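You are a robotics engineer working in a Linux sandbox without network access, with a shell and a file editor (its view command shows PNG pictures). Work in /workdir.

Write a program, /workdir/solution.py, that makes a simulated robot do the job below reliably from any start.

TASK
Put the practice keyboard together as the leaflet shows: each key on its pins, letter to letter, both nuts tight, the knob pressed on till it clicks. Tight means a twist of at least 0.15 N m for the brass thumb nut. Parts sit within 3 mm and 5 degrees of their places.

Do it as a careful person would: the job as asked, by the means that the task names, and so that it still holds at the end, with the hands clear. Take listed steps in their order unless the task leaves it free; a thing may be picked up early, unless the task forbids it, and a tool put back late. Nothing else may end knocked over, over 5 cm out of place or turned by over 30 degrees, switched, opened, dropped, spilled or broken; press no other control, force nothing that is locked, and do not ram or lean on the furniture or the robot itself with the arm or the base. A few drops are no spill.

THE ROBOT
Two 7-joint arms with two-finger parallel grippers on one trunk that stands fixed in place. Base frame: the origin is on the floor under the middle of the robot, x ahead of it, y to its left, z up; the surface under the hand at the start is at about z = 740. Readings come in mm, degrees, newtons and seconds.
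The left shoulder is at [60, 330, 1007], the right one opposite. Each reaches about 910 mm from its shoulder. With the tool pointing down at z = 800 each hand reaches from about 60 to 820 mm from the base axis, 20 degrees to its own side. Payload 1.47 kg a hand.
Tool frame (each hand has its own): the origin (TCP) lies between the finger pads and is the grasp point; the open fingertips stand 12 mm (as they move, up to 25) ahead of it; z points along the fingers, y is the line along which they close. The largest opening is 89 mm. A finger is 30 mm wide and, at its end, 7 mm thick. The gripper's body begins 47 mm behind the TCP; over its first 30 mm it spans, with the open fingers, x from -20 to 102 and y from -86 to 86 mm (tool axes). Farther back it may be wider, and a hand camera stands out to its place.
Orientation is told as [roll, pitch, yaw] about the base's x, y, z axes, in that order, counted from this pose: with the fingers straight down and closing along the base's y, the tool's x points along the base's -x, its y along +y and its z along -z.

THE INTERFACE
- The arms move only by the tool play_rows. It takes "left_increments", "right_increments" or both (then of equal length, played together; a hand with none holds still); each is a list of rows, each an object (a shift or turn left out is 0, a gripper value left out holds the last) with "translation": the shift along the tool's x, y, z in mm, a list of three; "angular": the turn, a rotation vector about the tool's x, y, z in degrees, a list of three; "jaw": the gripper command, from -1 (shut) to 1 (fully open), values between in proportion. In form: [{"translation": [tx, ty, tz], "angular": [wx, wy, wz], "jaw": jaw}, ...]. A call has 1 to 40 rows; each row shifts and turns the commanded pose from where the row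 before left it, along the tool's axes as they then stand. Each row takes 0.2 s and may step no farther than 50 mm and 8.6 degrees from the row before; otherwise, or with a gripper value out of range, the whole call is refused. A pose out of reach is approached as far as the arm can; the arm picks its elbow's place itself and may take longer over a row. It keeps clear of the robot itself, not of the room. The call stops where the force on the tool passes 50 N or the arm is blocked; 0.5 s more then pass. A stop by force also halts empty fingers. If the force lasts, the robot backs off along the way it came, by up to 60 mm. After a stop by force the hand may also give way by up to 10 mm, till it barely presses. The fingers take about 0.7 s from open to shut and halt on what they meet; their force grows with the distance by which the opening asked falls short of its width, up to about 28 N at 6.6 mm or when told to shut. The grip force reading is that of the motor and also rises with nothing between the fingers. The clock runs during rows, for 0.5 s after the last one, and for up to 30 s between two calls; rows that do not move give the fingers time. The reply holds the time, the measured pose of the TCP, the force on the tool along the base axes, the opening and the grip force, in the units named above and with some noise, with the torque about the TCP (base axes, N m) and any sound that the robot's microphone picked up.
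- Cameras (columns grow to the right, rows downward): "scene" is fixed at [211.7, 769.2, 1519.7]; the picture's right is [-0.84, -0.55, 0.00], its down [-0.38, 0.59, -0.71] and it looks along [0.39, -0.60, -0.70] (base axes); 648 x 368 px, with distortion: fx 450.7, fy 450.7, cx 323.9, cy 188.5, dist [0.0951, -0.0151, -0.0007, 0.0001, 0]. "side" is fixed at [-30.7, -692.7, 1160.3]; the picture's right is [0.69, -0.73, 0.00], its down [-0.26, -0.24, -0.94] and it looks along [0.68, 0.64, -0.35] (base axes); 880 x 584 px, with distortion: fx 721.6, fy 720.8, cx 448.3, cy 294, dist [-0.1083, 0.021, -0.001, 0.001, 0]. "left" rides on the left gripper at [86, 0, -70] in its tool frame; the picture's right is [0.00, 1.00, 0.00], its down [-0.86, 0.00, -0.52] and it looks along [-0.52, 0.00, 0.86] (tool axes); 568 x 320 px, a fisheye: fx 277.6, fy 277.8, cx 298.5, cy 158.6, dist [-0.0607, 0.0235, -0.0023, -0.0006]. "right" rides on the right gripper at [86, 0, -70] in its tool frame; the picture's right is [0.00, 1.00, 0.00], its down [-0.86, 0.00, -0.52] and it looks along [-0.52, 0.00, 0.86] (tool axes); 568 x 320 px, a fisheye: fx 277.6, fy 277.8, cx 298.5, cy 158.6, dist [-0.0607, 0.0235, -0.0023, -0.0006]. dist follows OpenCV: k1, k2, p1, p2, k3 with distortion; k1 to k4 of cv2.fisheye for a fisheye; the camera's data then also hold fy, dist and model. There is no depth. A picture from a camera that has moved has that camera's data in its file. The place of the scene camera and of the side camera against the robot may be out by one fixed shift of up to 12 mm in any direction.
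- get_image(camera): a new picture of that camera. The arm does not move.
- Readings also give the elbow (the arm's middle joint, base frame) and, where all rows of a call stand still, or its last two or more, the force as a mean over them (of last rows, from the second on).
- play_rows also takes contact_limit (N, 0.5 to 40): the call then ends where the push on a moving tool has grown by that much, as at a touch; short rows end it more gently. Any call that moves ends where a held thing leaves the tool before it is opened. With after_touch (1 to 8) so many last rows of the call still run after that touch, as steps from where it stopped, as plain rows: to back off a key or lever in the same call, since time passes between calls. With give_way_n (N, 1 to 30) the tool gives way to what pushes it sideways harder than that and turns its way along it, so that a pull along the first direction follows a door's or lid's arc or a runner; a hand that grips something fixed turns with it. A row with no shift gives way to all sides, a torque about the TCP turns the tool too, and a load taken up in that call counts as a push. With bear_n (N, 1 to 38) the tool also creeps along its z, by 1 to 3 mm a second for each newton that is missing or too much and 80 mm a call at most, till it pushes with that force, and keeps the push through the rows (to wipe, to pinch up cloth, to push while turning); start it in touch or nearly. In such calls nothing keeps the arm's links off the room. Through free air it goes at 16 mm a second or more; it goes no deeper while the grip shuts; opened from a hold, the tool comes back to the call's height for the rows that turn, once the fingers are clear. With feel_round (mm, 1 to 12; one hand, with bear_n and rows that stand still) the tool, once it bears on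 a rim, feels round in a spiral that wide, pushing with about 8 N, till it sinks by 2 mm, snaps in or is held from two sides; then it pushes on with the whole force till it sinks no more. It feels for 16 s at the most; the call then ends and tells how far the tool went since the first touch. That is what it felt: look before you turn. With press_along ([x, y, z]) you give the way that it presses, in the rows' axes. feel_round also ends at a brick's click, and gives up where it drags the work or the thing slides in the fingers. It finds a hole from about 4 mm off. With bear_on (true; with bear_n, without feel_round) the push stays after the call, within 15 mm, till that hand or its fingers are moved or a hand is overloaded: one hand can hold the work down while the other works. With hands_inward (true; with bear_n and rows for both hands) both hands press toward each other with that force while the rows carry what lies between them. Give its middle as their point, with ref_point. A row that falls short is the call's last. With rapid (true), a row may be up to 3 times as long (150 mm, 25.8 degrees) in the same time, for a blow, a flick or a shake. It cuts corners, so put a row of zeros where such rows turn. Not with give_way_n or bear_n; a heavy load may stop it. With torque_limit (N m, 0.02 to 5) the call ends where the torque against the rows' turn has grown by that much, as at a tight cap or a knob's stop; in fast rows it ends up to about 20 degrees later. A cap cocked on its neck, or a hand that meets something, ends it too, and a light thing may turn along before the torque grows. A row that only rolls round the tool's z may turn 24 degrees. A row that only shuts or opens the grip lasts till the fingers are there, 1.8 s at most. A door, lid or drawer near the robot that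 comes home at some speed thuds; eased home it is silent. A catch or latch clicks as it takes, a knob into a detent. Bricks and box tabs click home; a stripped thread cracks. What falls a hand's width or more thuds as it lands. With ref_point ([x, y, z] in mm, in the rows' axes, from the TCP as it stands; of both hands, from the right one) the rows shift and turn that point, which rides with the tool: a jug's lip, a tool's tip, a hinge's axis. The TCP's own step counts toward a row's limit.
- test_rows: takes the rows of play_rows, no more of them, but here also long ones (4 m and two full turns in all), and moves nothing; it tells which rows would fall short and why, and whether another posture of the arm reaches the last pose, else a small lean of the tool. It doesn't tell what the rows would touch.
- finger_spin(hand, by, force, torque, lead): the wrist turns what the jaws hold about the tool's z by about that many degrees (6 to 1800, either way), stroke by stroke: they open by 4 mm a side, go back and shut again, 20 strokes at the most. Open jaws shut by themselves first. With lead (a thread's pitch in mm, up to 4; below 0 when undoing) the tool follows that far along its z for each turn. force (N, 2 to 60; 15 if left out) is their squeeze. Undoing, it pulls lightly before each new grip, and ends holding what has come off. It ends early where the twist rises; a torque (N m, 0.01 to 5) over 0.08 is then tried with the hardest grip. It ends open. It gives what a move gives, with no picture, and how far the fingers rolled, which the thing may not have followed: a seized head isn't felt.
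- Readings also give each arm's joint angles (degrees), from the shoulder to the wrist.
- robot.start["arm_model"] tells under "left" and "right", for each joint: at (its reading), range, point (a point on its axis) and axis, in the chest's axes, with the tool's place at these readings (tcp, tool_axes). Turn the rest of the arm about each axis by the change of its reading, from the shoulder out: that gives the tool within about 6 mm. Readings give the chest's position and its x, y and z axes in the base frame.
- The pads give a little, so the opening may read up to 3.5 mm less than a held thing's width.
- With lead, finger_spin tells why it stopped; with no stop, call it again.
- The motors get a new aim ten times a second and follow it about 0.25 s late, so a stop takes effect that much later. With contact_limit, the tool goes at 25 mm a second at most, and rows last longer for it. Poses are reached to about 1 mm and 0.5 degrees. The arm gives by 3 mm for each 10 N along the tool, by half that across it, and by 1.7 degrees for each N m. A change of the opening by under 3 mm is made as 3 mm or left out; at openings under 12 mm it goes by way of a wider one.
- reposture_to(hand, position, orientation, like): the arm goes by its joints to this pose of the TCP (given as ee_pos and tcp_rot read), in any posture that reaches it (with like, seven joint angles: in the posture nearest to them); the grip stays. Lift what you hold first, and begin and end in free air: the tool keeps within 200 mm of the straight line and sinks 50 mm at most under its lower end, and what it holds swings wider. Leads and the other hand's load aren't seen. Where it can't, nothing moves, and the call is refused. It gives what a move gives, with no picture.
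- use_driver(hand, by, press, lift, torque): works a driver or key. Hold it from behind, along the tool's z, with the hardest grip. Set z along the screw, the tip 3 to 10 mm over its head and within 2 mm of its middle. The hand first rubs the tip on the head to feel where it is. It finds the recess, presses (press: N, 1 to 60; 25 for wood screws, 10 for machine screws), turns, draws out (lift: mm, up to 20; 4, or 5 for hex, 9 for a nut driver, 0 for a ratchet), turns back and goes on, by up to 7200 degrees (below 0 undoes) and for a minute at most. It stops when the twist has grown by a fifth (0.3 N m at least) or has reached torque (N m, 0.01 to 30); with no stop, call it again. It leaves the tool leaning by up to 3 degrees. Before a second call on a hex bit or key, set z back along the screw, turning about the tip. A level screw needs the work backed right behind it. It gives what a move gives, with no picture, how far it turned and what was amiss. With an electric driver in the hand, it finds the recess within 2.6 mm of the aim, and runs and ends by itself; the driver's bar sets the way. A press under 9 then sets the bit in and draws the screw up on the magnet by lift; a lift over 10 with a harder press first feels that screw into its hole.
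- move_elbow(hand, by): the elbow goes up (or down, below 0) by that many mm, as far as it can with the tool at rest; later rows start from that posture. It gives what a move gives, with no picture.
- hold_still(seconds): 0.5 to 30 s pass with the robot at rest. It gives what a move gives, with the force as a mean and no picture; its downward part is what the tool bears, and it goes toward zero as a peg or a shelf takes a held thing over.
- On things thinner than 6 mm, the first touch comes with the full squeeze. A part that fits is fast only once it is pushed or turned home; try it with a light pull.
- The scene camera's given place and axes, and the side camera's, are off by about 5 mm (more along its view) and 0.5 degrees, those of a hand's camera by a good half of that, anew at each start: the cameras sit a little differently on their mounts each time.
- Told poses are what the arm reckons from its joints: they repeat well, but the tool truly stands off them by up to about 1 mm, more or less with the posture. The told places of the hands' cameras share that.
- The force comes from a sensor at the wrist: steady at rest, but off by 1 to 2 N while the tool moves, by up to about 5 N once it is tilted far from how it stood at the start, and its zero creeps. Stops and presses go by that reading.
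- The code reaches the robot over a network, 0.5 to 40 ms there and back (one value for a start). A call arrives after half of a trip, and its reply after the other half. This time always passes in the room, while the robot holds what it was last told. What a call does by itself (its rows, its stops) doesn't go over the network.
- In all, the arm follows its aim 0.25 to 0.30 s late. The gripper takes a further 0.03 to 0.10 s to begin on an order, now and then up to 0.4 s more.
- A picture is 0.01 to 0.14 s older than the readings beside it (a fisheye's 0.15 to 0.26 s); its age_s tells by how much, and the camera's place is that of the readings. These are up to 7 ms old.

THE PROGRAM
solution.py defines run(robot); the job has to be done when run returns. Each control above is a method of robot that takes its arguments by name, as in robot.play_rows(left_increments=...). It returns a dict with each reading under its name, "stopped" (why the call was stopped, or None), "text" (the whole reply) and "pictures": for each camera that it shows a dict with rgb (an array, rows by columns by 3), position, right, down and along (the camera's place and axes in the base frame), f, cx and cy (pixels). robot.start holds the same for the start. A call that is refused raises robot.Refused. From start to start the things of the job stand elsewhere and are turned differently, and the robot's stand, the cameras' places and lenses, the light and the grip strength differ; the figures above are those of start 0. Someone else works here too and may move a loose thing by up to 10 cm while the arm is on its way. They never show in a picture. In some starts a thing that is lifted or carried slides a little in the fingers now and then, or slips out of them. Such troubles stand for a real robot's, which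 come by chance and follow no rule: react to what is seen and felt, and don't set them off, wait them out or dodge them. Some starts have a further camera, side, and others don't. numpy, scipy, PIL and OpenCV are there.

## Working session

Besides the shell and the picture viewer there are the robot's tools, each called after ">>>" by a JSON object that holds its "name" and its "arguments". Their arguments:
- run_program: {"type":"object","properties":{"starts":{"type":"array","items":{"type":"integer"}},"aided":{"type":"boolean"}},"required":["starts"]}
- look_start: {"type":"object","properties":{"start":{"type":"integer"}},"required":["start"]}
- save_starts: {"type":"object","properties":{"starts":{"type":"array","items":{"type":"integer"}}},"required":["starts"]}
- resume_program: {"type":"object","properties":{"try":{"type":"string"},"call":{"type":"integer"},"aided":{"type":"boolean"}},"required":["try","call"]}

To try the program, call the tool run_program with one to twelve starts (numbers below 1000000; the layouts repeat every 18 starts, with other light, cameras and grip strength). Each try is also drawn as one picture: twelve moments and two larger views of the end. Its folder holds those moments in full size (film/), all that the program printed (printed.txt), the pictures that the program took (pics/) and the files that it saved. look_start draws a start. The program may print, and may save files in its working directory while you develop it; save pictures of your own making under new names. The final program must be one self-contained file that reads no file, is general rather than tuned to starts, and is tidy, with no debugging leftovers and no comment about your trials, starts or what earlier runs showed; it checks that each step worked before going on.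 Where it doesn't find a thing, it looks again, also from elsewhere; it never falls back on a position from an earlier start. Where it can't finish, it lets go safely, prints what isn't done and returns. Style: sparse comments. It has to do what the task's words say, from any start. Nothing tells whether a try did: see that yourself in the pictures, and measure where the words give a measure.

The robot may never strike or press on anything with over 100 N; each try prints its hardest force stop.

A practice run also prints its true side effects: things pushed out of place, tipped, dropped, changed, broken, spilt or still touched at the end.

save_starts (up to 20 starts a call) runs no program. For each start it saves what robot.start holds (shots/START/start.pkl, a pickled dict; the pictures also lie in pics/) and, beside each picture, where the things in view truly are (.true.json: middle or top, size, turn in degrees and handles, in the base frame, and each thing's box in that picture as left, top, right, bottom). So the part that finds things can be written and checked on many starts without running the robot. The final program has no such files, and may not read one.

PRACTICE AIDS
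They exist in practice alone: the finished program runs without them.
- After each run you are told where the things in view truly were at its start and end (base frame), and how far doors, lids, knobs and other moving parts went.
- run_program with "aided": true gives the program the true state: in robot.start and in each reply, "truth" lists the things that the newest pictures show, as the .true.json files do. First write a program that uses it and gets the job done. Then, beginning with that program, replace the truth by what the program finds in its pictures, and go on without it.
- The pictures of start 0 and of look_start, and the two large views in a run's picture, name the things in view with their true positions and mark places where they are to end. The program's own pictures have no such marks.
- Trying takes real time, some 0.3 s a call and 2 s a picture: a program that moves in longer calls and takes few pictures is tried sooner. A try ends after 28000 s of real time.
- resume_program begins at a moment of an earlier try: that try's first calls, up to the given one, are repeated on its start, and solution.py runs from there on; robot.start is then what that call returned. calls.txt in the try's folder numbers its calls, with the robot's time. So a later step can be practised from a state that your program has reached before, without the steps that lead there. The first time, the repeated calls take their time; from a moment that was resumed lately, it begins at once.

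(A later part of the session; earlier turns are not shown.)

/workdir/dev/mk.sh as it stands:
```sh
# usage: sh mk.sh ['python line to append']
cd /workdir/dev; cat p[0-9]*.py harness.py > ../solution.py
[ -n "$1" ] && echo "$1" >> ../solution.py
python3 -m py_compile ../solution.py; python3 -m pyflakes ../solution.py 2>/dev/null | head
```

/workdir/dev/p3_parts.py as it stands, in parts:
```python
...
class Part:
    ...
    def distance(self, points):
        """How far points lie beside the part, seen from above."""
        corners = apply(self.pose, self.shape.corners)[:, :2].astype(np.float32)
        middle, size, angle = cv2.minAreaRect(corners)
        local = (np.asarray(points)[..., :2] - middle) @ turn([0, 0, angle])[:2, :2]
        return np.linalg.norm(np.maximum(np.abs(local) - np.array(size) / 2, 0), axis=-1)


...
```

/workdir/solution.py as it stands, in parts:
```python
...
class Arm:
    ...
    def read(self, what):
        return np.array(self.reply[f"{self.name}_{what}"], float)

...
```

```bash
cd /workdir/dev; cat p3_parts.py; cat harness.py; cat brief.sh
```

```text
# ---------------------------------------------------------------- the loose parts
# A key's frame has the base's y, so that it only moves along x and z to its seat.

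def slab(xs, ys, zs, top_xs=None, top_ys=None):
    ring = lambda x, y, z: np.array([(x[0], y[0], z), (x[1], y[0], z), (x[1], y[1], z), (x[0], y[1], z)], float)
    return ring(xs, ys, zs[0]), ring(top_xs or xs, top_ys or ys, zs[1])


def drum(radii, zs):
    angles = np.arange(24) * np.pi / 12
    return tuple(np.stack([r * np.cos(angles), r * np.sin(angles), 0 * angles + z], 1) for r, z in zip(radii, zs))


class Shape:
    """A part as convex pieces, with the colour step at its rim and the marks on its top."""

    def __init__(self, name, pieces, step=None, marks=None):
        self.name, self.pieces, self.marks, self.rimmed = name, pieces, marks or Outline(), step is not None
        self.corners = np.vstack([np.vstack(piece) for piece in pieces])
        self.low, self.high = self.corners.min(0), self.corners.max(0)
        self.middle = (self.low + self.high) / 2
        self.faces = [np.unique(ConvexHull(np.vstack(piece)).equations.round(6), axis=0) for piece in pieces]
        self.edges = Outline()
        for lower, upper in pieces:
            for a, b in [*zip(lower, np.roll(lower, 1, 0)), *zip(upper, np.roll(upper, 1, 0)), *zip(lower, upper)]:
                spacing = 1.5 if 8 < math.dist(a[:2], b[:2]) < 15 else 3.5
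                self.edges.line(a, b, step if self.rimmed else BRIGHT, "rim", spacing, outward=UP)

    def blocks(self, eye, points, before=np.inf):
        """Which sight lines from the eye through the points meet the part."""
        hit = np.zeros(len(points), bool)
        for faces in self.faces:
            closing = (points - eye) @ faces[:, :3].T
            when = -(faces[:, :3] @ eye + faces[:, 3]) / np.where(np.abs(closing) < 1e-9, 1e-9, closing)
            enter = np.where(closing < 0, when, 0).max(1)
            hit |= (enter < np.where(closing >= 0, when, np.inf).min(1)) & (enter < before)
        return hit

    def outline(self, view, pose):
        eye = apply(inverse(pose), view.pose[:3, 3])
        points = self.edges.points
        side = np.cross(self.edges.tangents, points - eye)
        side /= np.linalg.norm(side, axis=1, keepdims=True) + 1e-9
        plus, minus = self.blocks(eye, points + 0.05 * side), self.blocks(eye, points - 0.05 * side)
        shown = (plus != minus) & self.rimmed
        rim = self.edges.only(shown)
        rim.outward = np.where(plus[:, None], -side, side)[shown]
        return rim.join(self.marks.only(~self.blocks(eye, self.marks.points, 0.995)))


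KEY_FRONT, KEY_NOTCH, KEY_REAR, KEY_TOP, KEY_DOT_Y = -74.0, -26.0, 76.0, 16.0, -57.5
SLOT_EDGES = LOW_C_X - PITCH / 2 + np.r_[np.arange(5) * 3 * PITCH / 5, (3 + np.arange(8) * 4 / 7) * PITCH, 8 * PITCH]
SLOT_X = (SLOT_EDGES[:-1] + SLOT_EDGES[1:]) / 2
WHITE_SLOTS, BLACK_SLOTS = (0, 2, 4, 5, 7, 9, 11, 12), (1, 3, 6, 8, 10)


def white_key(index):
    slot, centre = WHITE_SLOTS[index], LOW_C_X + index * PITCH
    tail = (SLOT_EDGES[slot] - centre + 0.5, SLOT_EDGES[slot + 1] - centre - 0.5)
    tint = np.array(DOT_COLOURS[index]) - 235.0
    marks = Outline().ring((0, KEY_DOT_Y, KEY_TOP), 8.6, tint / np.abs(tint).sum(), "dot", 24)
    marks.ring((SLOT_X[slot] - centre, REAR_PIN_Y, KEY_TOP), 2.5, -BRIGHT, "hole", 8)
    right = [(11.25, KEY_FRONT), (11.25, KEY_NOTCH), (tail[1], KEY_NOTCH), (tail[1], KEY_REAR)]
    left = [(tail[0], KEY_REAR), (tail[0], KEY_NOTCH), (-11.25, KEY_NOTCH), (-11.25, KEY_FRONT)]
    marks.loop(right + left, KEY_TOP, (0.1, 0.3, 0.6), "rim", 3.0)
    return Shape(NOTES[index], [slab((-11.25, 11.25), (KEY_FRONT, KEY_NOTCH), (0, KEY_TOP)),
                                slab(tail, (KEY_NOTCH - 1, KEY_REAR), (0, KEY_TOP))], marks=marks)


def panel_marks():
    marks = Outline().loop([(-110, -4), (110, -4), (110, 4), (-110, 4)], 12, (0.6, 0.4, 0), "stripe")
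    for x in (-136, 136):
        marks.ring((x, 0, 12), 3.3, (0, -0.4, -0.6), "hole", 10)
    return marks


WHITE_KEYS = [white_key(index) for index in range(8)]
BLACK_KEY = Shape("black key", [slab((-5.75, 5.75), (-24.5, 75.6), (0, KEY_TOP)),
                                slab((-5.75, 5.75), (-24.5, 37.5), (KEY_TOP, 27), (-5, 5), (-20.5, 37.5))],
                  (-0.5, -0.3, -0.3), Outline().ring((0, REAR_PIN_Y, KEY_TOP), 2.5, -BRIGHT, "hole", 12))
PANEL = Shape("top panel", [slab((-150, 150), (-25, 25), (0, 12))], -REDDER, panel_marks())
GOLD_RIM, GOLD_TOP = (0.4, 0.3, -1.0), (0.4, 0.6, -0.7)
NUT = Shape("nut", [drum((10.9, 11.85), (2.4, 11.5)), drum((11.85, 10.15), (11.5, 16))], GOLD_RIM,
            Outline().ring((0, 0, 16), 10.15, GOLD_TOP, "top", 24))
KNOB = Shape("knob", [drum((11.1, 11.8), (0.8, 10.6)), drum((11.8, 10.6), (10.6, 18))], GOLD_RIM,
             Outline().ring((0, 0, 18), 10.6, GOLD_TOP, "top", 24))
STUD = Shape("stud", [drum((3.1, 3.1), (0, 8.5))], (0.8, 0.3, -0.3))


def is_round(shape):
    return shape in (NUT, KNOB)


class Part:
    def __init__(self, shape, pose, merit=1.0):
        self.shape, self.pose, self.merit = shape, pose, merit

    @property
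    def centre(self):
        return apply(self.pose, self.shape.middle)

    def hides(self, view, points):
        local = inverse(self.pose)
        return self.shape.blocks(apply(local, view.pose[:3, 3]), apply(local, points), 0.99)

    def distance(self, points):
        """How far points lie beside the part, seen from above."""
        corners = apply(self.pose, self.shape.corners)[:, :2].astype(np.float32)
        middle, size, angle = cv2.minAreaRect(corners)
        local = (np.asarray(points)[..., :2] - middle) @ turn([0, 0, angle])[:2, :2]
        return np.linalg.norm(np.maximum(np.abs(local) - np.array(size) / 2, 0), axis=-1)


def fit_shape(views, shape, pose, spread, reaches):
    """Like fit_pose, but turning about the part's middle and with its rim as each view sees it."""
    middle = frame(shape.middle)
    place = lambda x: nudged(pose @ middle, x) @ inverse(middle)
    spread = np.r_[spread, [0.5] * 2 * (len(views) - 1)]
    layout = lambda x: [(shifted(view.pose, (*x[4 + 2 * i:6 + 2 * i], 0)) if i else view.pose, place(x))
                        for i, view in enumerate(views)]
    fit = None
    for stage in reaches:
        now = pose if fit is None else place(fit.x)
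        fit = Fit([(view, shape.outline(view, now)) for view in views], layout, spread, stage, fit and fit.x)
    fit.pose = place(fit.x)
    return fit


# ---------------------------------------------------------------- finding parts on the table

PALE, DARK, GOLD, BLUE = range(4)


def ramp(values, low, high):
    return np.clip((values - low) / (high - low), 0, 1)


def classify(view):
    """For each pixel, how pale, dark, golden, blue or wooden it is, judged against the table top."""
    if not hasattr(view, "classes"):
        soft = cv2.GaussianBlur(view.rgb, (0, 0), 0.8)
        warmth = np.log((soft[..., 0] + 12) / (soft[..., 2] + 12))
        light = (soft @ BRIGHT).astype(np.float32)
        likely = (view.clear(6) > 0) & (warmth > 0.2) & (warmth < 1.1) & (soft[..., 1] > 0.65 * soft[..., 0]) & (light > 60)
        usual = np.median(warmth[likely]) if likely.sum() > 2000 else 0.55
        weight = (likely & (np.abs(warmth - usual) < 0.25)).astype(np.float32) + 1e-5
        spread = lambda image: cv2.blur(cv2.blur(image, (31, 31)), (31, 31))
        view.shine = light / np.maximum(spread(light * weight) / spread(weight), 50)
        grey = ramp(warmth, 0.7 * usual, 0.35 * usual)
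        blue = ramp(warmth, -0.35, -0.6)
        dark = np.maximum(ramp(view.shine, 0.55, 0.4), grey * ramp(view.shine, 0.75, 0.6)) * (1 - blue)
        gold = ramp(warmth, usual + 0.35, usual + 0.7) * (1 - dark) * (soft[..., 1] > 0.55 * soft[..., 0])
        pale = grey * ramp(view.shine, 0.65, 0.85) * (1 - blue)
        wood = np.clip(1 - pale - dark - gold - blue, 0, 1) * (soft[..., 1] > 0.6 * soft[..., 0])
        view.classes = np.dstack([pale, dark, gold, blue]).astype(np.float32), wood.astype(np.float32)
    return view.classes


def sharpness(view, points):
    """How well a view shows the table at these points."""
    ray = view.pose[:3, 3] - points
    distance = np.linalg.norm(ray, axis=-1)
    return (view.focal[0] / distance) ** 2 * np.maximum(ray[..., 2] / distance, 0) ** 3


class Chart:
    """What several views together show on the table, seen from above."""
    corner, step, size = np.array([160.0, -620.0]), 2.0, (440, 730)

    def __init__(self, views, level=0.0):
        x, y = np.mgrid[:self.size[0], :self.size[1]] * self.step + self.corner[:, None, None]
        self.points = points = np.stack([x, y, np.full(x.shape, TABLE + level + 14)], -1)
        total, self.cover, self.bare = 0, 0, False
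        for view in views:
            pixels, ground, clear = view.pixels(points), view.pixels(points - 14 * UP), view.clear(4)
            sharp = sharpness(view, points).astype(np.float32)
            weight = sharp * view.sample(pixels, clear, cv2.INTER_NEAREST)
            kinds, wood = classify(view)
            total = total + weight[..., None] * view.sample(pixels, kinds)
            self.cover = self.cover + weight
            self.bare = self.bare | (view.sample(ground, wood * clear) > 0.6) & (sharp > 0.01)
        self.classes = total / (self.cover[..., None] + 1e-3)

    @classmethod
    def cells(cls, points):
        return (np.asarray(points)[..., :2] - cls.corner) / cls.step

    @classmethod
    def index(cls, points):
        cells = np.round(cls.cells(points)).astype(np.int32)
        return tuple(np.clip(cells[..., i], 0, cls.size[i] - 1) for i in (0, 1))

    def bars(self, kind, length, width, rim, least):
        """Places where a bar of this kind stands out from what lies round it: (score, x, y, direction)."""
        image = np.ascontiguousarray(self.classes[..., kind])
        half = int((length / 2 + rim) / self.step) + 2
        row, column = np.mgrid[-half:half + 1, -half:half + 1] * self.step
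        best, heading = np.full(image.shape, -1.0, np.float32), np.zeros(image.shape)
        for angle in np.arange(0, 180, 450 / length) if length > width else [0]:
            c, s = math.cos(math.radians(angle)), math.sin(math.radians(angle))
            along, across = np.abs(row * c + column * s), np.abs(column * c - row * s)
            inside = ramp(along - length / 2, 1, -1) * ramp(across - width / 2, 1, -1)
            beside = (along < length / 2) * (np.abs(across - width / 2 - rim) < 3)
            beyond = (across < width / 2) * (np.abs(along - length / 2 - rim / 2) < 3)
            kernel = inside / inside.sum() - 0.7 * beside / beside.sum() - 0.3 * beyond / beyond.sum()
            score = cv2.filter2D(image, -1, kernel.astype(np.float32), borderType=cv2.BORDER_CONSTANT)
            heading[score > best] = angle
            best = np.maximum(best, score)
        on_table = cv2.blur(self.bare.astype(np.float32), (half + 15,) * 2) > 0.3
        rows, columns = np.nonzero(on_table & (best > least) & (best >= cv2.dilate(best, np.ones((11, 11), np.uint8))))
        return sorted(((best[r, c], *(self.corner + self.step * np.array([r, c])), heading[r, c]) for r, c in zip(rows, columns)), reverse=True)


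def best_views(views, pose, shape, count=3, least=0.02):
    """The views that show most of a part most sharply."""
    points = apply(pose, shape.edges.points[::5])
    merits = []
    for view in views:
        shown = view.sample(view.pixels(points), view.clear(), cv2.INTER_NEAREST).mean()
        merits.append(shown ** 2 * sharpness(view, points).mean() * (shown > 0.4))
    return [views[i] for i in np.argsort(merits)[::-1][:count] if merits[i] > max(least, 0.12 * max(merits))]


def circle(centre, radius, count=16):
    return Outline().ring(centre, radius, BRIGHT, count=count).points


def carry(poses, points):
    """The points as each of a stack of poses carries them."""
    return np.einsum("nij,pj->npi", poses[:, :3, :3], points) + poses[:, None, :3, 3]


def hue_of(colours):
    level = np.log(np.asarray(colours, float) + 25)
    return level - level.mean(-1, keepdims=True)


def dot_gaps(views, poses):
    """For a white key at each pose: how far the colour where its dot would be lies from each note's."""
    spots = np.vstack([circle((0, KEY_DOT_Y, KEY_TOP), 6.3, 12), circle((0, -39, KEY_TOP), 6, 6)])
    hues, gaps = hue_of(DOT_COLOURS), np.full((len(poses), 8), np.nan)
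    for view in views:
        pixels = view.pixels(carry(poses, spots))
        shown = (view.sample(pixels, view.clear(), cv2.INTER_NEAREST) > 0).mean(1) > 0.9
        shown &= sharpness(view, carry(poses, spots[:1])[:, 0]) > 0.06
        seen = hue_of(view.sample(pixels))
        white = seen[:, 12:].mean(1, keepdims=True)
        seen = seen[:, :12] - white
        strength = np.clip(seen.mean(1) @ hues.T / (hues ** 2).sum(1), 0.4, 1.4)
        apart = np.linalg.norm(seen[:, :, None] - strength[:, None, :, None] * hues, axis=-1).mean(1)
        gap = apart / (strength * np.linalg.norm(hues, axis=1)) + 2 * np.maximum(np.linalg.norm(white, axis=-1) - 0.15, 0)
        gaps = np.fmin(gaps, np.where(shown[:, None], gap, np.nan))
    return np.nan_to_num(gaps, nan=9.0)


def hole_contrast(view, pose):
    """How much darker than its top a black key is where its hole should be."""
    line = box((0,), REAR_PIN_Y + np.array([-1.5, 0, 1.5, -8, -6.5, 6.5, 8]), (KEY_TOP,))
    light = view.sample(view.pixels(apply(pose, line))) @ BRIGHT + 8
    return 1 - light[:3].min() / min(light[3:5].mean(), light[5:].mean())


ROUGH, ROUGH_REACH = (5, 6, 0.3, 0.01, 0.01, 3), ((5, 4), (3, 2, 1.5))
STOCK = {**dict.fromkeys(WHITE_KEYS, 1), BLACK_KEY: 5, PANEL: 1, NUT: 2, KNOB: 1}


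def merit_of(part):
    return part.merit


def lying(shape, x, y, yaw):
    return flat(x, y, TABLE, yaw) @ frame(-shape.middle * (1, 1, 0))


def rated(views, shape, pose, reaches=ROUGH_REACH):
    """The part as fitted to the views that show it best, with a merit between 0 and 1."""
    near = best_views(views, pose, shape)
    if not near:
        return Part(shape, pose, 0.0)
    fit = fit_shape(near, shape, pose, ROUGH, reaches)
    merit = np.mean((fit.strong / (1 + (fit.miss / 0.9) ** 4))[fit.seen]) if fit.seen.any() else 0.0
    if shape in WHITE_KEYS:
        merit -= 0.6 * np.clip(dot_gaps(views, fit.pose[None])[0, WHITE_KEYS.index(shape)] - 0.3, 0, 1)
    if shape is BLACK_KEY:
        merit += 0.25 * np.mean([ramp(hole_contrast(view, fit.pose), 0.1, 0.45) for view in near]) - 0.1
    return Part(shape, fit.pose, merit)


def refound(view, shape, pose):
    """The part in a close view, wherever near this pose it lies."""
    shifts = ([(x, y, 0) for x, y in ((0, 0), (5, 0), (-5, 0), (0, 5), (0, -5))] if is_round(shape) else
              [(along, 0, 0) if shape is PANEL else (0, along, 0) for along in (0, 6, -6, 13, -13)])
    poses = [pose, lying(shape, *apply(pose, shape.middle)[:2], yaw_of(pose) + 180)] if shape is BLACK_KEY else [pose]
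    return max((rated([view], shape, pose @ frame(shift), ((8, 5), (3, 2, 1.5))) for pose in poses for shift in shifts), key=merit_of)


def polished(views, part):
    """The best match near a first one that may have caught on a shadow."""
    for _ in range(2):
        if part.merit < 0.8:
            x, y = part.centre[:2]
            poses = [lying(part.shape, x, y, yaw_of(part.pose) + yaw) @ frame((side, along, 0))
                     for yaw in (-5, 5, 175, 185) for side in (-3, 3) for along in (-4, 4)]
            part = max([part] + [rated(views, part.shape, pose) for pose in poses], key=merit_of)
    return part


def white_key_at(views, x, y, heading):
    found = []
    for yaw in (heading - 90, heading + 90):
        pose = lying(WHITE_KEYS[1], x, y, yaw)
        tries = np.array([pose @ frame((dx, dy, 0)) for dx in range(-8, 9, 2) for dy in range(-20, 21, 2)])
        gaps = dot_gaps(views, tries)
        for index in np.argsort(gaps.min(0))[:3]:
            if gaps[:, index].min() < 0.6:
                found.append(rated(views, WHITE_KEYS[index], tries[gaps[:, index].argmin()]))
    return found


def guess_parts(views, chart, wanted):
    guesses = []
    if wanted & set(WHITE_KEYS):
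        for _, x, y, heading in chart.bars(PALE, 150, 13, 15, 0.35)[:24]:
            guesses += white_key_at(views, x, y, heading)
    if BLACK_KEY in wanted:
        for score, x, y, heading in chart.bars(DARK, 98, 10, 16, 0.3)[:12]:
            best = max((rated(views, BLACK_KEY, lying(BLACK_KEY, x, y, heading + way) @ frame((0, along, 0)))
                        for way in (-90, 90) for along in (-6, 6)), key=merit_of)
            guesses.append(polished(views, best) if score > 0.6 else best)
    if wanted & {NUT, KNOB}:
        for _, x, y, _ in chart.bars(GOLD, 18, 18, 14, 0.25)[:8]:
            guesses += [rated(views, shape, lying(shape, x, y, 0)) for shape in (NUT, KNOB)]
    if PANEL in wanted:
        for _, x, y, heading in chart.bars(BLUE, 296, 46, 8, 0.35)[:3]:
            guesses.append(rated(views, PANEL, lying(PANEL, x, y, heading)))
    return guesses


def on_table(chart, part):
    low, high = part.shape.low - 16, part.shape.high + 16
    around = Outline().loop([low[:2], (high[0], low[1]), high[:2], (low[0], high[1])], 0, BRIGHT).points
    return chart.bare[chart.index(apply(part.pose, around))].mean() > 0.55


def strays_on(base, fitted, views):
    """Nuts and knobs that lie loose on the keyboard."""
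    found = []
    for level in (DECK_Z - 0.5, DECK_Z + 12):
        chart = Chart(views, level)
        chart.bare = base.distance(chart.points) < 20
        for (_, x, y, _), shape in itertools.product(chart.bars(GOLD, 18, 18, 14, 0.25)[:5], (NUT, KNOB)):
            part = rated(views, shape, raised(lying(shape, x, y, 0), level))
            if part.merit > 0.6 and all(other.distance(part.centre) > 0 for other in fitted if is_round(other.shape)):
                found.append(part)
    return found


def find_parts(views, chart, stock, fixed, earlier=()):
    """The best matches for so many parts of each shape; what was found earlier stands if it is now out of sight."""
    guesses = [part for part in guess_parts(views, chart, {shape for shape in stock if stock[shape]}) if on_table(chart, part)]
    guesses += [rated(views, part.shape, part.pose) if best_views(views, part.pose, part.shape, least=0.25) else part
                for part in earlier]
    parts = []
    for part in sorted(guesses, key=merit_of, reverse=True):
        shape = part.shape
        inside = apply(part.pose, shape.middle + np.linspace(-0.4, 0.4, 9)[:, None] * (shape.high - shape.low) * (0, 1, 0))
        if (part.merit > (0.4 if is_round(shape) else 0.5) and sum(other.shape is shape for other in parts) < stock[shape]
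                and all((other.distance(inside) > 0).mean() > 0.6 for other in parts + fixed * bool(part.pose[2, 3] < TABLE + 20))):
            parts.append(part)
    return parts


# ---------------------------------------------------------------- development harness
import pickle as _pk, time as _tm
_LOG = open('log.txt', 'w')
_VIEWS = []
_NOW = [0.0, 0]
def log(*a):
    np.set_printoptions(precision=2, suppress=True, linewidth=200)
    print(f'[{_NOW[1]} {_NOW[0]:.0f}]', *a, file=_LOG, flush=True)
class _Spy:
    def __init__(s, r):
        s._r = r; s.start = r.start; s.Refused = r.Refused; s._calls = open('mycalls.txt', 'w')
    def __getattr__(s, name):
        f = getattr(s._r, name)
        def call(**k):
            r = f(**k)
            _NOW[1] += 1; _NOW[0] = r.get('time', _NOW[0])
            h = k.get('hand') or ('left' if 'left_increments' in k else 'right' if 'right_increments' in k else None)
            opts = {a: (len(b) if a.endswith('increments') else b) for a, b in k.items()}
            extra = ' | '.join(l for l in r['text'].split('\n') if not l.startswith(('time', 'left_', 'right_', 'chest', 'left joints', 'right joints')))
            rd = ' '.join(str(r.get(h + '_' + q)) for q in ('ee_pos', 'tcp_rot', 'ft_force', 'moment', 'gripper_width', 'finger_force', 'joint angles', 'elbow')) if h and name != 'test_rows' else ''
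            print(_NOW[1], _NOW[0], name, opts, rd, extra, file=s._calls, flush=True)
            return r
        return call
def dump(v, name='survey.pkl'):
    d = dict(vars(v)); d['rgb'] = cv2.imencode('.png', v.rgb.astype(np.uint8))[1]; d['call'] = _NOW[1]
    d = {k: x for k, x in d.items() if k not in ('masks', 'classes', 'shine')}
    with open(name, 'ab') as f: _pk.dump(d, f)
_look = Arm.look
def _look2(self):
    v = _look(self)
    dump(v, 'views.pkl')
    _VIEWS.append(1); v.number = len(_VIEWS) - 1
    log('view', v.number, self.name)
    return v
Arm.look = _look2
SHAPES = {s.name: s for s in WHITE_KEYS + [BLACK_KEY, PANEL, NUT, KNOB, BASE]}
RESUME = None
LIMIT, SKIP = 1e9, ()
def skipped(job, shape): return shape.name in SKIP
def checkpoint(job):
    part = lambda p: {k: (v.name if k == 'shape' else v) for k, v in vars(p).items() if k != 'views'}
    d = {k: v for k, v in vars(job).items() if k not in ('arms', 'loose', 'fitted', 'views', 'arm', 'held')}
    d['which'] = job.arms.index(job.arm)
    d['parts'] = [[part(p) for p in l] for l in (job.loose, job.fitted, [job.held] if job.held else [])]
    d['armstate'] = [{k: v for k, v in vars(a).items() if k not in ('robot', 'reply')} for a in job.arms]
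    import gzip
    _pk.dump(d, gzip.open(f'state_{_NOW[1]}.pkl', 'wb')); log('checkpoint', _NOW[1])
def restore(job):
    if not RESUME: return False
    import gzip
    d = _pk.load(gzip.open(f'/workdir/runs/{RESUME[0]}/state_{RESUME[1]}.pkl', 'rb')); _NOW[1] = RESUME[1]
    for a, st in zip(job.arms, d.pop('armstate')): vars(a).update(st)
    held = []
    for l, ps in zip((job.loose, job.fitted, held), d.pop('parts')):
        for st in ps:
            p = Part(SHAPES[st.pop('shape')], st['pose']); vars(p).update(st); l.append(p)
    job.arm = job.arms[d.pop('which')]; job.held = held[0] if held else None
    vars(job).update(d)
    return True
_run = run
def run(robot):
    t = _tm.time()
    try:
        _run(_Spy(robot))
    finally:
        log('real', _tm.time() - t, 'cpu', _tm.process_time())
for r in "$@"; do echo "== $r"; grep -h "TROUBLE\|missed\|NOT SEATED\|travel\|MISSING\|real\|fetch\|Trace\|NOTE" /workdir/runs/$r/log.txt | sed 's/np.float64//g; s/array//g; s/parts \([0-9]*\) .*MISSING/parts \1 MISSING/' | cut -c1-170; echo "downs: $(grep -h ' down ' /workdir/runs/$r/log.txt | grep -v TROUBLE | awk '{printf "%s ", $4}')"; grep -h "heard\|left the\|leaves" /workdir/runs/$r/mycalls.txt | sed 's/\[[^]]*\]//g' | cut -c1-220; done
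```

```bash
cd /workdir/dev; cat p2_fit.py p4_plan.py
```

```text
# ---------------------------------------------------------------- fitting outlines to pictures

class Outline:
    """Points on a thing's edges, each with the way out of the thing and the colour step across the edge."""

    def __init__(self):
        self.points, self.tangents, self.outward, self.step = (np.zeros((0, 3)) for _ in range(4))
        self.tags = np.zeros(0, str)

    def add(self, points, tangents, outward, step, tag):
        count = len(points)
        for name, value in (("points", points), ("tangents", tangents), ("outward", outward), ("step", step)):
            setattr(self, name, np.vstack([getattr(self, name), np.broadcast_to(value, (count, 3))]))
        self.tags = np.r_[self.tags, np.broadcast_to(tag, count)]
        return self

    def line(self, a, b, step, tag="", spacing=4.0, outward=None):
        """Seen from above, the thing lies to the left of the way from a to b."""
        a, b = np.array(a, float), np.array(b, float)
        length = np.linalg.norm(b - a)
        along = (b - a) / length
        count = max(1, round(length / spacing))
        inset = min(1.0, length / 4)
        places = inset + (np.arange(count) + 0.5) / count * (length - 2 * inset)
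        outward = np.cross(along, UP) if outward is None else outward
        return self.add(a + places[:, None] * along, along, outward, step, tag)

    def ring(self, centre, radius, step, tag="", count=16):
        angles = np.arange(count) * 2 * np.pi / count
        outward = np.stack([np.cos(angles), np.sin(angles), 0 * angles], 1)
        return self.add(np.array(centre) + radius * outward, np.cross(UP, outward), outward, step, tag)

    def loop(self, corners, z, step, tag="", spacing=4.0):
        for a, b in zip(corners, corners[1:] + corners[:1]):
            if math.dist(a, b) > 1:
                self.line((*a, z), (*b, z), step, tag, spacing)
        return self

    def join(self, other, shift=0.0):
        return self.add(other.points + shift, other.tangents, other.outward, other.step, other.tags)

    def only(self, keep):
        part = Outline()
        for name in vars(self):
            setattr(part, name, getattr(self, name)[keep])
        return part


def find_edges(view, camera, pose, outline, reach, clear):
    """Looks across each projected point, up to reach pixels, for the expected colour step."""
    pixels = view.pixels(apply(pose, outline.points), camera)
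    along = view.pixels(apply(pose, outline.points + 0.2 * outline.tangents), camera) - pixels
    out = view.pixels(apply(pose, outline.points + 0.2 * outline.outward), camera) - pixels
    along /= np.linalg.norm(along, axis=1, keepdims=True) + 1e-9
    normal = along[:, ::-1] * (1, -1)
    normal *= np.where((normal * out).sum(1) < 0, -1, 1)[:, None]
    offsets = np.arange(-reach - 1.25, reach + 1.26, 0.25)
    grid = pixels[:, None] + offsets[None, :, None] * normal[:, None]
    colour = sum(view.sample(grid + side * along[:, None], how=cv2.INTER_CUBIC) for side in (-0.7, 0, 0.7)) / 3
    level = (colour * outline.step[:, None]).sum(2)
    drop = level[:, :-8] - level[:, 8:]
    offsets = offsets[4:-4]
    peaks = (drop[:, 1:-1] >= drop[:, :-2]) & (drop[:, 1:-1] > drop[:, 2:])
    merit = np.where(peaks, drop[:, 1:-1] * (1 - 0.35 * (offsets[1:-1] / reach) ** 2), 0)
    best = merit.argmax(1) + 1
    row = np.arange(len(best))
    before, top, after = drop[row, best - 1], drop[row, best], drop[row, best + 1]
    offset = offsets[best] + 0.125 * np.clip((before - after) / np.minimum(before - 2 * top + after, -1e-6), -1, 1)
    found = pixels + offset[:, None] * normal
    seen = view.sample(pixels, clear, cv2.INTER_NEAREST) > 0
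    strong = seen & (merit.max(1) > 7) & (view.sample(found, clear, cv2.INTER_NEAREST) > 0)
    return found, normal, strong, seen


class Fit:
    """Adjusts numbers so that outlines fall on edges; layout(numbers) gives (camera, pose) for each shot."""

    def __init__(self, shots, layout, spread, reaches, start=None):
        spread = np.array(spread, float)
        masks = [view.clear() for view, _ in shots]
        x = np.zeros(len(spread)) if start is None else np.array(start, float)

        def misses(numbers):
            return np.concatenate([((view.pixels(apply(pose, outline.points), camera) - found) * normal).sum(1)
                                   for (view, outline), (camera, pose), (found, normal, _, _)
                                   in zip(shots, layout(numbers), edges)])

        for reach in reaches:
            edges = [find_edges(view, camera, pose, outline, reach, mask)
                     for (view, outline), (camera, pose), mask in zip(shots, layout(x), masks)]
            strong = np.concatenate([edge[2] for edge in edges])
            miss = misses(x)
            slope = np.stack([(misses(x + 0.01 * unit) - miss) / 0.01 for unit in np.eye(len(x))], 1)
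            change = np.zeros(len(x))
            for scale in np.geomspace(reach, max(0.3, reach / 7), 6):
                weight = strong / (1 + ((miss + slope @ change) / scale) ** 2) ** 2 / max(0.35, reach / 5) ** 2
                stiffness = slope.T @ (weight[:, None] * slope) + np.diag(spread ** -2.0)
                change = -np.linalg.solve(stiffness, slope.T @ (weight * miss) + x / spread ** 2)
            x = x + change
        self.x = x
        self.miss = misses(x)
        self.seen = np.concatenate([edge[3] for edge in edges])
        self.strong, self.good = strong, strong & (np.abs(self.miss) < 0.8)
        self.tags = np.concatenate([outline.tags for _, outline in shots])
        self.doubt = np.sqrt(np.diag(np.linalg.inv(stiffness)))

    def share(self, *tags):
        chosen = self.seen & (np.isin(self.tags, tags) if tags else True)
        return self.good[chosen].sum() / max(chosen.sum(), 1)

    def count(self, *tags):
        return int((self.good & (np.isin(self.tags, tags) if tags else True)).sum())


def fit_pose(views, outline, pose, spread, reaches):
    """The pose of a thing; spread tells how far each of its six numbers may be out."""
    fit = Fit([(view, outline) for view in views], lambda x: [(view.pose, nudged(pose, x)) for view in views],
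              spread, reaches)
    fit.pose = nudged(pose, fit.x)
    return fit


# ---------------------------------------------------------------- the keyboard's base
# Its frame: x from the low keys to the high ones, y toward the back, z up from the table.

PITCH, LOW_C_X = 23.5, -60.0
DOT_Y, WHITE_PIN_Y, BLACK_PIN_Y, REAR_PIN_Y = -83.0, -52.0, -10.0, 64.0
FLOOR_Z, FELT_Z, SEAT_Z, DECK_Z = 20.0, 21.4, 22.0, 39.5
BASE_X, BASE_Y, WELL_X, WELL_Y = (-149.7, 147.3), (-93.0, 89.0), (-72.5, 117.0), (-76.0, 77.0)
NOTES = ("low C", "D", "E", "F", "G", "A", "B", "high C")
DOT_COLOURS = ((205, 40, 35), (235, 135, 40), (225, 205, 50), (50, 165, 70), (50, 175, 220), (150, 105, 215),
               (235, 150, 200), (205, 40, 35))
BRIGHT = np.array([0.3, 0.59, 0.11])
REDDER = np.array([0.7, 0.0, -0.7])


def base_outline(felts):
    outline = Outline()
    for i in range(8):
        outline.ring((LOW_C_X + i * PITCH, DOT_Y, FLOOR_Z), 7.1, (0.65, 0.5, -0.2), "dot")
    for i in range(7):
        y = -66.45 + 6.48 * i
        outline.line((-137, y - 1.5, DECK_Z), (-88, y - 1.5, DECK_Z), -BRIGHT, "slot", 10)
        outline.line((-88, y + 1.5, DECK_Z), (-137, y + 1.5, DECK_Z), -BRIGHT, "slot", 10)
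    if felts:
        for y in (WHITE_PIN_Y, BLACK_PIN_Y, REAR_PIN_Y):
            outline.line((-50, y - 8.15, FELT_Z), (100, y - 8.15, FELT_Z), REDDER, "felt", 8)
        for y in (WHITE_PIN_Y, BLACK_PIN_Y):
            outline.line((100, y + 8.15, FELT_Z), (-50, y + 8.15, FELT_Z), REDDER, "felt", 8)
    return outline


def spot_base(view):
    """A rough pose of the base from its row of coloured dots, or None."""
    area, step = (330, 800, -400, 500), 1.5
    picture, seen = view.from_above(area, TABLE + FLOOR_Z, step)
    red, green, blue = np.moveaxis(np.log(picture + 20), -1, 0)
    rim = np.zeros((17, 17), np.float32)
    cv2.circle(rim, (8, 8), 7, 1)
    around = lambda image: cv2.filter2D(image, -1, rim / rim.sum())
    within = lambda image: cv2.GaussianBlur(image, (0, 0), 2)
    warm = np.log(picture[..., 0] + picture[..., 1] + 30)
    dot = np.clip(within(warm) - around(warm), -0.3, 0.6) * np.clip(around(blue - red) * 3, 0, 1) * seen
    tint = np.clip(within(blue - green), -0.5, 0.5) * np.clip(dot, 0, None)
    best = (2.2, None)
    for yaw in np.arange(-135, -44.9, 1.5):
        along = turn([0, 0, yaw])[:2, 0] * PITCH / step
        total = 0
        for i, sign in enumerate((0, -1, -1, -1, 0, 1, 1, 0)):
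            rows, columns = (i - 3.5) * along
            move = np.float32([[1, 0, -columns], [0, 1, -rows]])
            total = total + cv2.warpAffine((dot + sign * tint).astype(np.float32), move, dot.shape[::-1])
        row, column = np.unravel_index(total.argmax(), total.shape)
        if total[row, column] > best[0]:
            middle = flat(area[0] + row * step, area[2] + column * step, TABLE, yaw)
            best = (total[row, column], middle @ frame((-LOW_C_X - 3.5 * PITCH, -DOT_Y, 0)))
    return best[1]


def locate_base(view, felts=True):
    """The base as one picture shows it, whether or not that camera is calibrated."""
    pose = spot_base(view)
    if pose is None:
        return None
    outline = base_outline(felts)
    pose = fit_pose([view], outline.only(outline.tags != "slot"), pose, (6, 6, 6, 0.3, 0.3, 2), (5, 4, 3, 2)).pose
    fit = fit_pose([view], outline, pose, (3, 3, 3, 0.3, 0.3, 1), (2, 1.5, 1.5))
    return fit if fit.count("dot") > 60 and fit.share() > 0.55 else None


def calibrate(views, fits):
    """A hand camera's offset on its mount and the base's pose, from views of the base at several yaws."""
    first = fits[0].pose
    base = flat(first[0, 3], first[1, 3], TABLE, yaw_of(first))
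    place = lambda x: base @ flat(x[6], x[7], x[8], x[9])
    marks = box((-60, 105), (-83, 64), (20,))
    spread = np.array([4, 4, 5, 0.4, 0.4, 0.4, 20, 20, 0.3, 5])

    def apart(x):
        gaps = [apply(inverse(nudged(view.told, x)) @ place(x), marks) - apply(inverse(view.pose) @ fit.pose, marks)
                for view, fit in zip(views, fits)]
        return np.r_[np.ravel(gaps) / 0.5, x / spread]

    x = np.zeros(10)
    for _ in range(3):
        miss = apart(x)
        slope = np.stack([(apart(x + 0.01 * unit) - miss) / 0.01 for unit in np.eye(10)], 1)
        x = x - np.linalg.lstsq(slope, miss, rcond=None)[0]
    wobble = np.tile([0.1, 0.1, 0.15], len(views))
    layout = lambda x: [(shifted(nudged(view.told, x), x[10 + 3 * i:13 + 3 * i]), place(x))
                        for i, view in enumerate(views)]
    fit = Fit([(view, base_outline(True)) for view in views], layout, np.r_[spread, wobble], (2, 1.5, 1.5),
              np.r_[x, 0 * wobble])
    fit.mount, fit.pose = fit.x[:6], place(fit.x)
    return fit


# ---------------------------------------------------------------- room to move

STUDS, STUD_Z, SHAFT, SHAFT_Z = ((-138.0, 64.0), (134.0, 64.0)), 60.0, (-112.5, 3.8), 52.0
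BASE = Shape("base", [slab(BASE_X, BASE_Y, (0, DECK_Z))]
             + [slab((x - 3, x + 3), (y - 3, y + 3), (DECK_Z, STUD_Z)) for x, y in (*STUDS, SHAFT)])
WALLS = Shape("walls", [slab(xs, (WELL_Y[0], BASE_Y[1]), (0, DECK_Z)) for xs in ((BASE_X[0], WELL_X[0]), (WELL_X[1], BASE_X[1]))]
              + [slab(WELL_X, (WELL_Y[1], BASE_Y[1]), (0, DECK_Z))])


def disc(radius):
    return cv2.getStructuringElement(cv2.MORPH_ELLIPSE, (2 * round(radius / Chart.step) + 1,) * 2)


def finger_points(opening, tip):
    half = opening / 2
    one = np.vstack([box(np.linspace(-15, 15, 5), (half, half + 7), (tip,)),
                     box((-12, 0, 12), (half + 12,), (tip - 18,)), box((-15, 0, 15), (half + 18,), (tip - 40,)),
                     box((-15, 15), (half + 30, half + 42), (tip - 60,))])
    return np.vstack([one, one * (1, -1, 1)])


BODY_POINTS = np.vstack([box((-20, 20), np.linspace(-45, 45, 7), (-47,)),
                         box(np.linspace(38, 102, 5), (-30, -15, 0, 15, 30), (-47,)), box((102,), (-30, 0, 30), (-77,)),
                         circle((0, 0, -120), 55)[::2], circle((0, 0, -220), 55)[::2]])


def hand_points(opening, tip=None):
    return np.vstack([finger_points(opening, tip or tip_length(opening)), BODY_POINTS])


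def heights_of(parts):
    heights = np.zeros(Chart.size, np.float32)
    for part in parts:
        for piece in part.shape.pieces:
            corners = apply(part.pose, np.vstack(piece))
            hull = cv2.convexHull(np.round(Chart.cells(corners)[:, ::-1]).astype(np.int32))
            heights = np.maximum(heights, cv2.fillConvexPoly(0 * heights, hull, float(corners[:, 2].max() - TABLE)))
    return heights


def room_on(bare, cover, parts):
    """For each cell, how far it lies from all that was seen to be neither table top nor a part; below 0 inside."""
    known = cv2.morphologyEx(bare.astype(np.uint8), cv2.MORPH_OPEN, disc(6)) | cv2.dilate(
        (heights_of(parts) > 0).astype(np.uint8), disc(4))
    count, labels = cv2.connectedComponents(known)
    known = labels == 1 + np.argmax(np.bincount(labels.ravel(), minlength=2)[1:])
    other = cv2.morphologyEx((~known & (cover > 0.01)).astype(np.uint8), cv2.MORPH_OPEN, disc(20))
    return Chart.step * (cv2.distanceTransform(1 - other, cv2.DIST_L2, 3) - cv2.distanceTransform(other, cv2.DIST_L2, 3))


class Relief:
    """Tells how near a set of points comes to the parts on the table and to whatever else stands there."""
    CLASH = 1000

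    def __init__(self, parts, room):
        heights = heights_of(parts)
        self.layers = [(cv2.dilate(heights, disc(margin)), over, cost)
                       for margin, over, cost in ((2, 2, self.CLASH), (8, 6, 40), (18, 12, 12))]
        self.room = room

    def crowding(self, points):
        cells, z = Chart.index(points), points[..., 2] - TABLE
        cost = (np.maximum(30 - (self.room[cells] + np.clip(0.3 * z, 0, 20) * (z < 140) + 999 * (z > 320)).min(-1), 0) / 3) ** 2
        for heights, over, price in self.layers:
            top = heights[cells]
            cost = cost + price * ((top > 0) & (z < top + over)).any(-1)
        return cost


# ---------------------------------------------------------------- choosing grips

class Grip:
    """How a hand takes a part: the tool's pose in the part's frame before and after the fingers shut."""

    def __init__(self, arm, before, after, width, opening, cost):
        self.arm, self.before, self.after, self.width, self.opening, self.cost = arm, before, after, width, opening, cost


def twins(shape, pose):
    """The poses in which the part looks and fits the same."""
    return [pose @ flat(0, 0, 0, yaw) for yaw in range(0, 360, 15 if is_round(shape) else 180 if shape is PANEL else 360)]


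def fitting_hold(shape):
    """The tool's pose in the part's frame for fitting it, and the width between the fingers."""
    if shape in WHITE_KEYS:
        place, depth, yaw, width = (0, -44), 8, 90, 22.5
    elif shape is BLACK_KEY:
        place, depth, yaw, width = (0, 14), 13, 90, 11.5
    elif shape is PANEL:
        place, depth, yaw, width = (40, 0), 9.5, 0, 50
    else:
        place, depth, yaw, width = (0, 0), 12, 0, shape.high[0] - shape.low[0]
    return tool((*place, shape.high[2] - depth + tip_length(width)), yaw), width


def handles(shape):
    """Where a part can be taken just to carry it: x, y, the fingers' yaw, the width, the cost."""
    if is_round(shape):
        return [(0, 0, 0, shape.high[0] - shape.low[0], 0)]
    if shape is PANEL:
        return [(x, 0, 0, 50, (x / 10) ** 2) for x in range(-120, 121, 20)]
    if shape is BLACK_KEY:
        places = [(0, y, 11.5) for y in (-14, 5, 25, 45, 64)]
    else:
        tail = shape.pieces[1][0][:, 0]
        places = [(0, y, 22.5) for y in (-64, -46)] + [(tail.mean(), y, np.ptp(tail)) for y in (-4, 20, 44, 64)]
    return [(x, y, yaw, width, abs(y - shape.middle[1]) / 6) for x, y, width in places for yaw in (90, -90)]


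def strain(arm, poses, spare=9):
    slack, wind = arm.slack(poses), 180 - np.abs(arm.winding(poses) - 180)
    across = -arm.side * poses[..., 1, 3]
    cost = np.maximum(25 - slack, 0) + 3 * np.maximum(16 - wind, 0) + np.maximum(across - 120, 0) / 2
    for place in arm.balked:
        cost = cost + 200 * (np.linalg.norm(poses[..., :2, 3] - place, axis=-1) < 50)
    return np.where((slack < 7) | (wind < spare) | (across > 190), Relief.CLASH, cost)


def turning(arm, poses, others):
    return np.abs(arm.winding(poses) - arm.winding(others))


def fitting_costs(arm, shape, poses, seats, relief):
    """For a part at each pose: what it costs this arm to fit it, with which opening and on which seat."""
    hold, width = fitting_hold(shape)
    takes, puts = poses @ hold, np.array(seats) @ hold
    crowding = np.array([relief.crowding(carry(takes, hand_points(width + gap, tip_length(width)))) + price
                         for gap, price in ((16, 0), (8, 15))])
    ways = (strain(arm, puts, 5) + turning(arm, takes[:, None], puts[None]) / 20
            + np.linalg.norm(takes[:, None, :2, 3] - puts[:, :2, 3], axis=-1) / 30)
    return strain(arm, takes) + 20 * arm.parked + crowding.min(0) + ways.min(1), width + np.array([16, 8])[crowding.argmin(0)], ways.argmin(1)


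def plan_fitting(arms, part, seats, relief):
    """The best way to take a part and fit it in one go: the grip, the part's pose for it and the seat."""
    poses, plans = np.array(twins(part.shape, part.pose)), []
    hold, width = fitting_hold(part.shape)
    for arm in arms:
        costs, openings, chosen = fitting_costs(arm, part.shape, poses, seats, relief)
        i = costs.argmin()
        plans.append((Grip(arm, hold, hold, width, openings[i], costs[i]), poses[i], seats[chosen[i]]))
    return min(plans, key=lambda plan: plan[0].cost)


def carrying_grips(arm, part, relief):
    """Ways to take a part with a leaning hand, best first."""
    shape, found = part.shape, []
    skews = (0,) if is_round(shape) else (0, -10, 10, -20, 20) if shape is PANEL else (0, -12, 12, -24, 24, -36, 36)
    rolls = (0,) if is_round(shape) else (0, -3, 3, -6, 6) if shape is PANEL else (0, -5, 5, -10, 10)
    angles = np.array(list(itertools.product(skews, range(-36, 37, 4), rolls)), float)
    leans = Rotation.from_euler("YX", angles[:, 1:], degrees=True).as_matrix() @ DOWN
    itself = Relief([part], np.full(Chart.size, 99.0))
    for twin in twins(shape, np.eye(4)):
        for x, y, yaw, width, price in handles(shape):
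            tip = tip_length(width)
            lift = 2.5 - (leans @ finger_points(width + 12, tip)[:10].T)[:, 2].min(1).clip(
                None, (leans @ (finger_points(width + 12, tip)[:10] * (1, -1, 1)).T)[:, 2].min(1))
            before, after = (np.tile(np.eye(4), (len(angles), 1, 1)) for _ in range(2))
            for poses, turns in ((before, yaw + angles[:, 0]), (after, yaw + 0 * angles[:, 0])):
                poses[:, :3, :3] = Rotation.from_euler("z", turns[:, None], degrees=True).as_matrix() @ leans
                poses[:, :3, 3] = (x, y, 0) - poses[:, :3, 2] * (tip - 7)
                poses[:, 2, 3] = lift
                poses[:] = twin @ poses
            takes = part.pose @ before
            cost = strain(arm, takes) + price + np.abs(angles) @ (1.5, 1.0, 6.0)
            for skew in skews:
                chosen = np.nonzero((angles[:, 0] == skew) & (cost < Relief.CLASH))[0]
                if not len(chosen):
                    continue
                opening = width / math.cos(math.radians(skew)) + 30 * math.tan(math.radians(abs(skew))) + 12
                body = carry(takes[chosen], BODY_POINTS)
                swung = np.array([part.pose @ twin @ flat(x, y, 0, skew * share) @ frame((-x, -y, 0)) for share in (0.5, 1)])
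                total = (cost[chosen] + relief.crowding(carry(takes[chosen], hand_points(opening, tip)))
                         + itself.crowding(body) + Relief.CLASH * (body[..., 2].min(1) < TABLE + 8)
                         + (relief.crowding(carry(swung, shape.edges.points)).max() if skew else 0))
                i = chosen[total.argmin()]
                found.append(Grip(arm, before[i], after[i], width, opening, total.min()))
    return sorted(found, key=lambda grip: grip.cost)


def plan_staging(arms, part, grip, seats, relief):
    """Where to lay down a part held like this so that it can be fitted from there: the cost and the pose."""
    shape = part.shape
    x, y, yaw = (grid.ravel() for grid in np.mgrid[290:720:24, -360:600:24, 0:360:30])
    spots = np.tile(np.eye(4), (len(x), 1, 1))
    spots[:, :3, :3] = Rotation.from_euler("z", yaw[:, None], degrees=True).as_matrix()
    spots[:, :3, 3] = np.stack([x, y, TABLE + 0 * x], 1)
    puts, take = spots @ grip.after, part.pose @ grip.before
    cost = (strain(grip.arm, puts) + turning(grip.arm, puts, take) / 15
            + np.linalg.norm(puts[:, :2, 3] - take[:2, 3], axis=1) / 25 + np.maximum(380 - x, 0) / 4)
    low, high = shape.low - 8, shape.high + 8
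    floor = box(*(np.linspace(low[i], high[i], int((high[i] - low[i]) / 15) + 2) for i in (0, 1)), (0,))
    good = np.nonzero(cost < Relief.CLASH)[0]
    cost[good] += 2 * relief.crowding(carry(spots[good], floor))
    good = np.nonzero(cost < Relief.CLASH)[0]
    cost[good] += relief.crowding(carry(puts[good], hand_points(grip.width + 14)))
    flips = twins(shape, np.eye(4))[::6 if is_round(shape) else 1]
    cost[good] += np.min([fitting_costs(arm, shape, spots[good] @ flip, seats[::3 if is_round(shape) else 1], relief)[0]
                          for arm in arms for flip in flips], 0)
    return cost.min(), spots[cost.argmin()]


def plan_fetching(arms, part, seats, relief):
    """The best way to bring a part to where it can be taken for fitting: the grip and the spot."""
    plans = []
    for arm in arms:
        for grip in carrying_grips(arm, part, relief)[:1]:
            cost, spot = plan_staging(arms, part, grip, seats, relief)
            grip.cost += cost
            plans.append((grip, spot))
    return min(plans, key=lambda plan: plan[0].cost, default=(None, None))
```

```bash
cd /workdir/dev; python3 - <<'E'
s=open('p3_parts.py').read()
s=s.replace("if part.merit > 0.6 and all(other.distance(part.centre) > 0 for","if part.merit > 0.68 and all(other.distance(part.centre) > 8 for")
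open('p3_parts.py','w').write(s)
E
sh mk.sh; tail -3 ../solution.py
```

```text
        _run(_Spy(robot))
    finally:
        log('real', _tm.time() - t, 'cpu', _tm.process_time())
```

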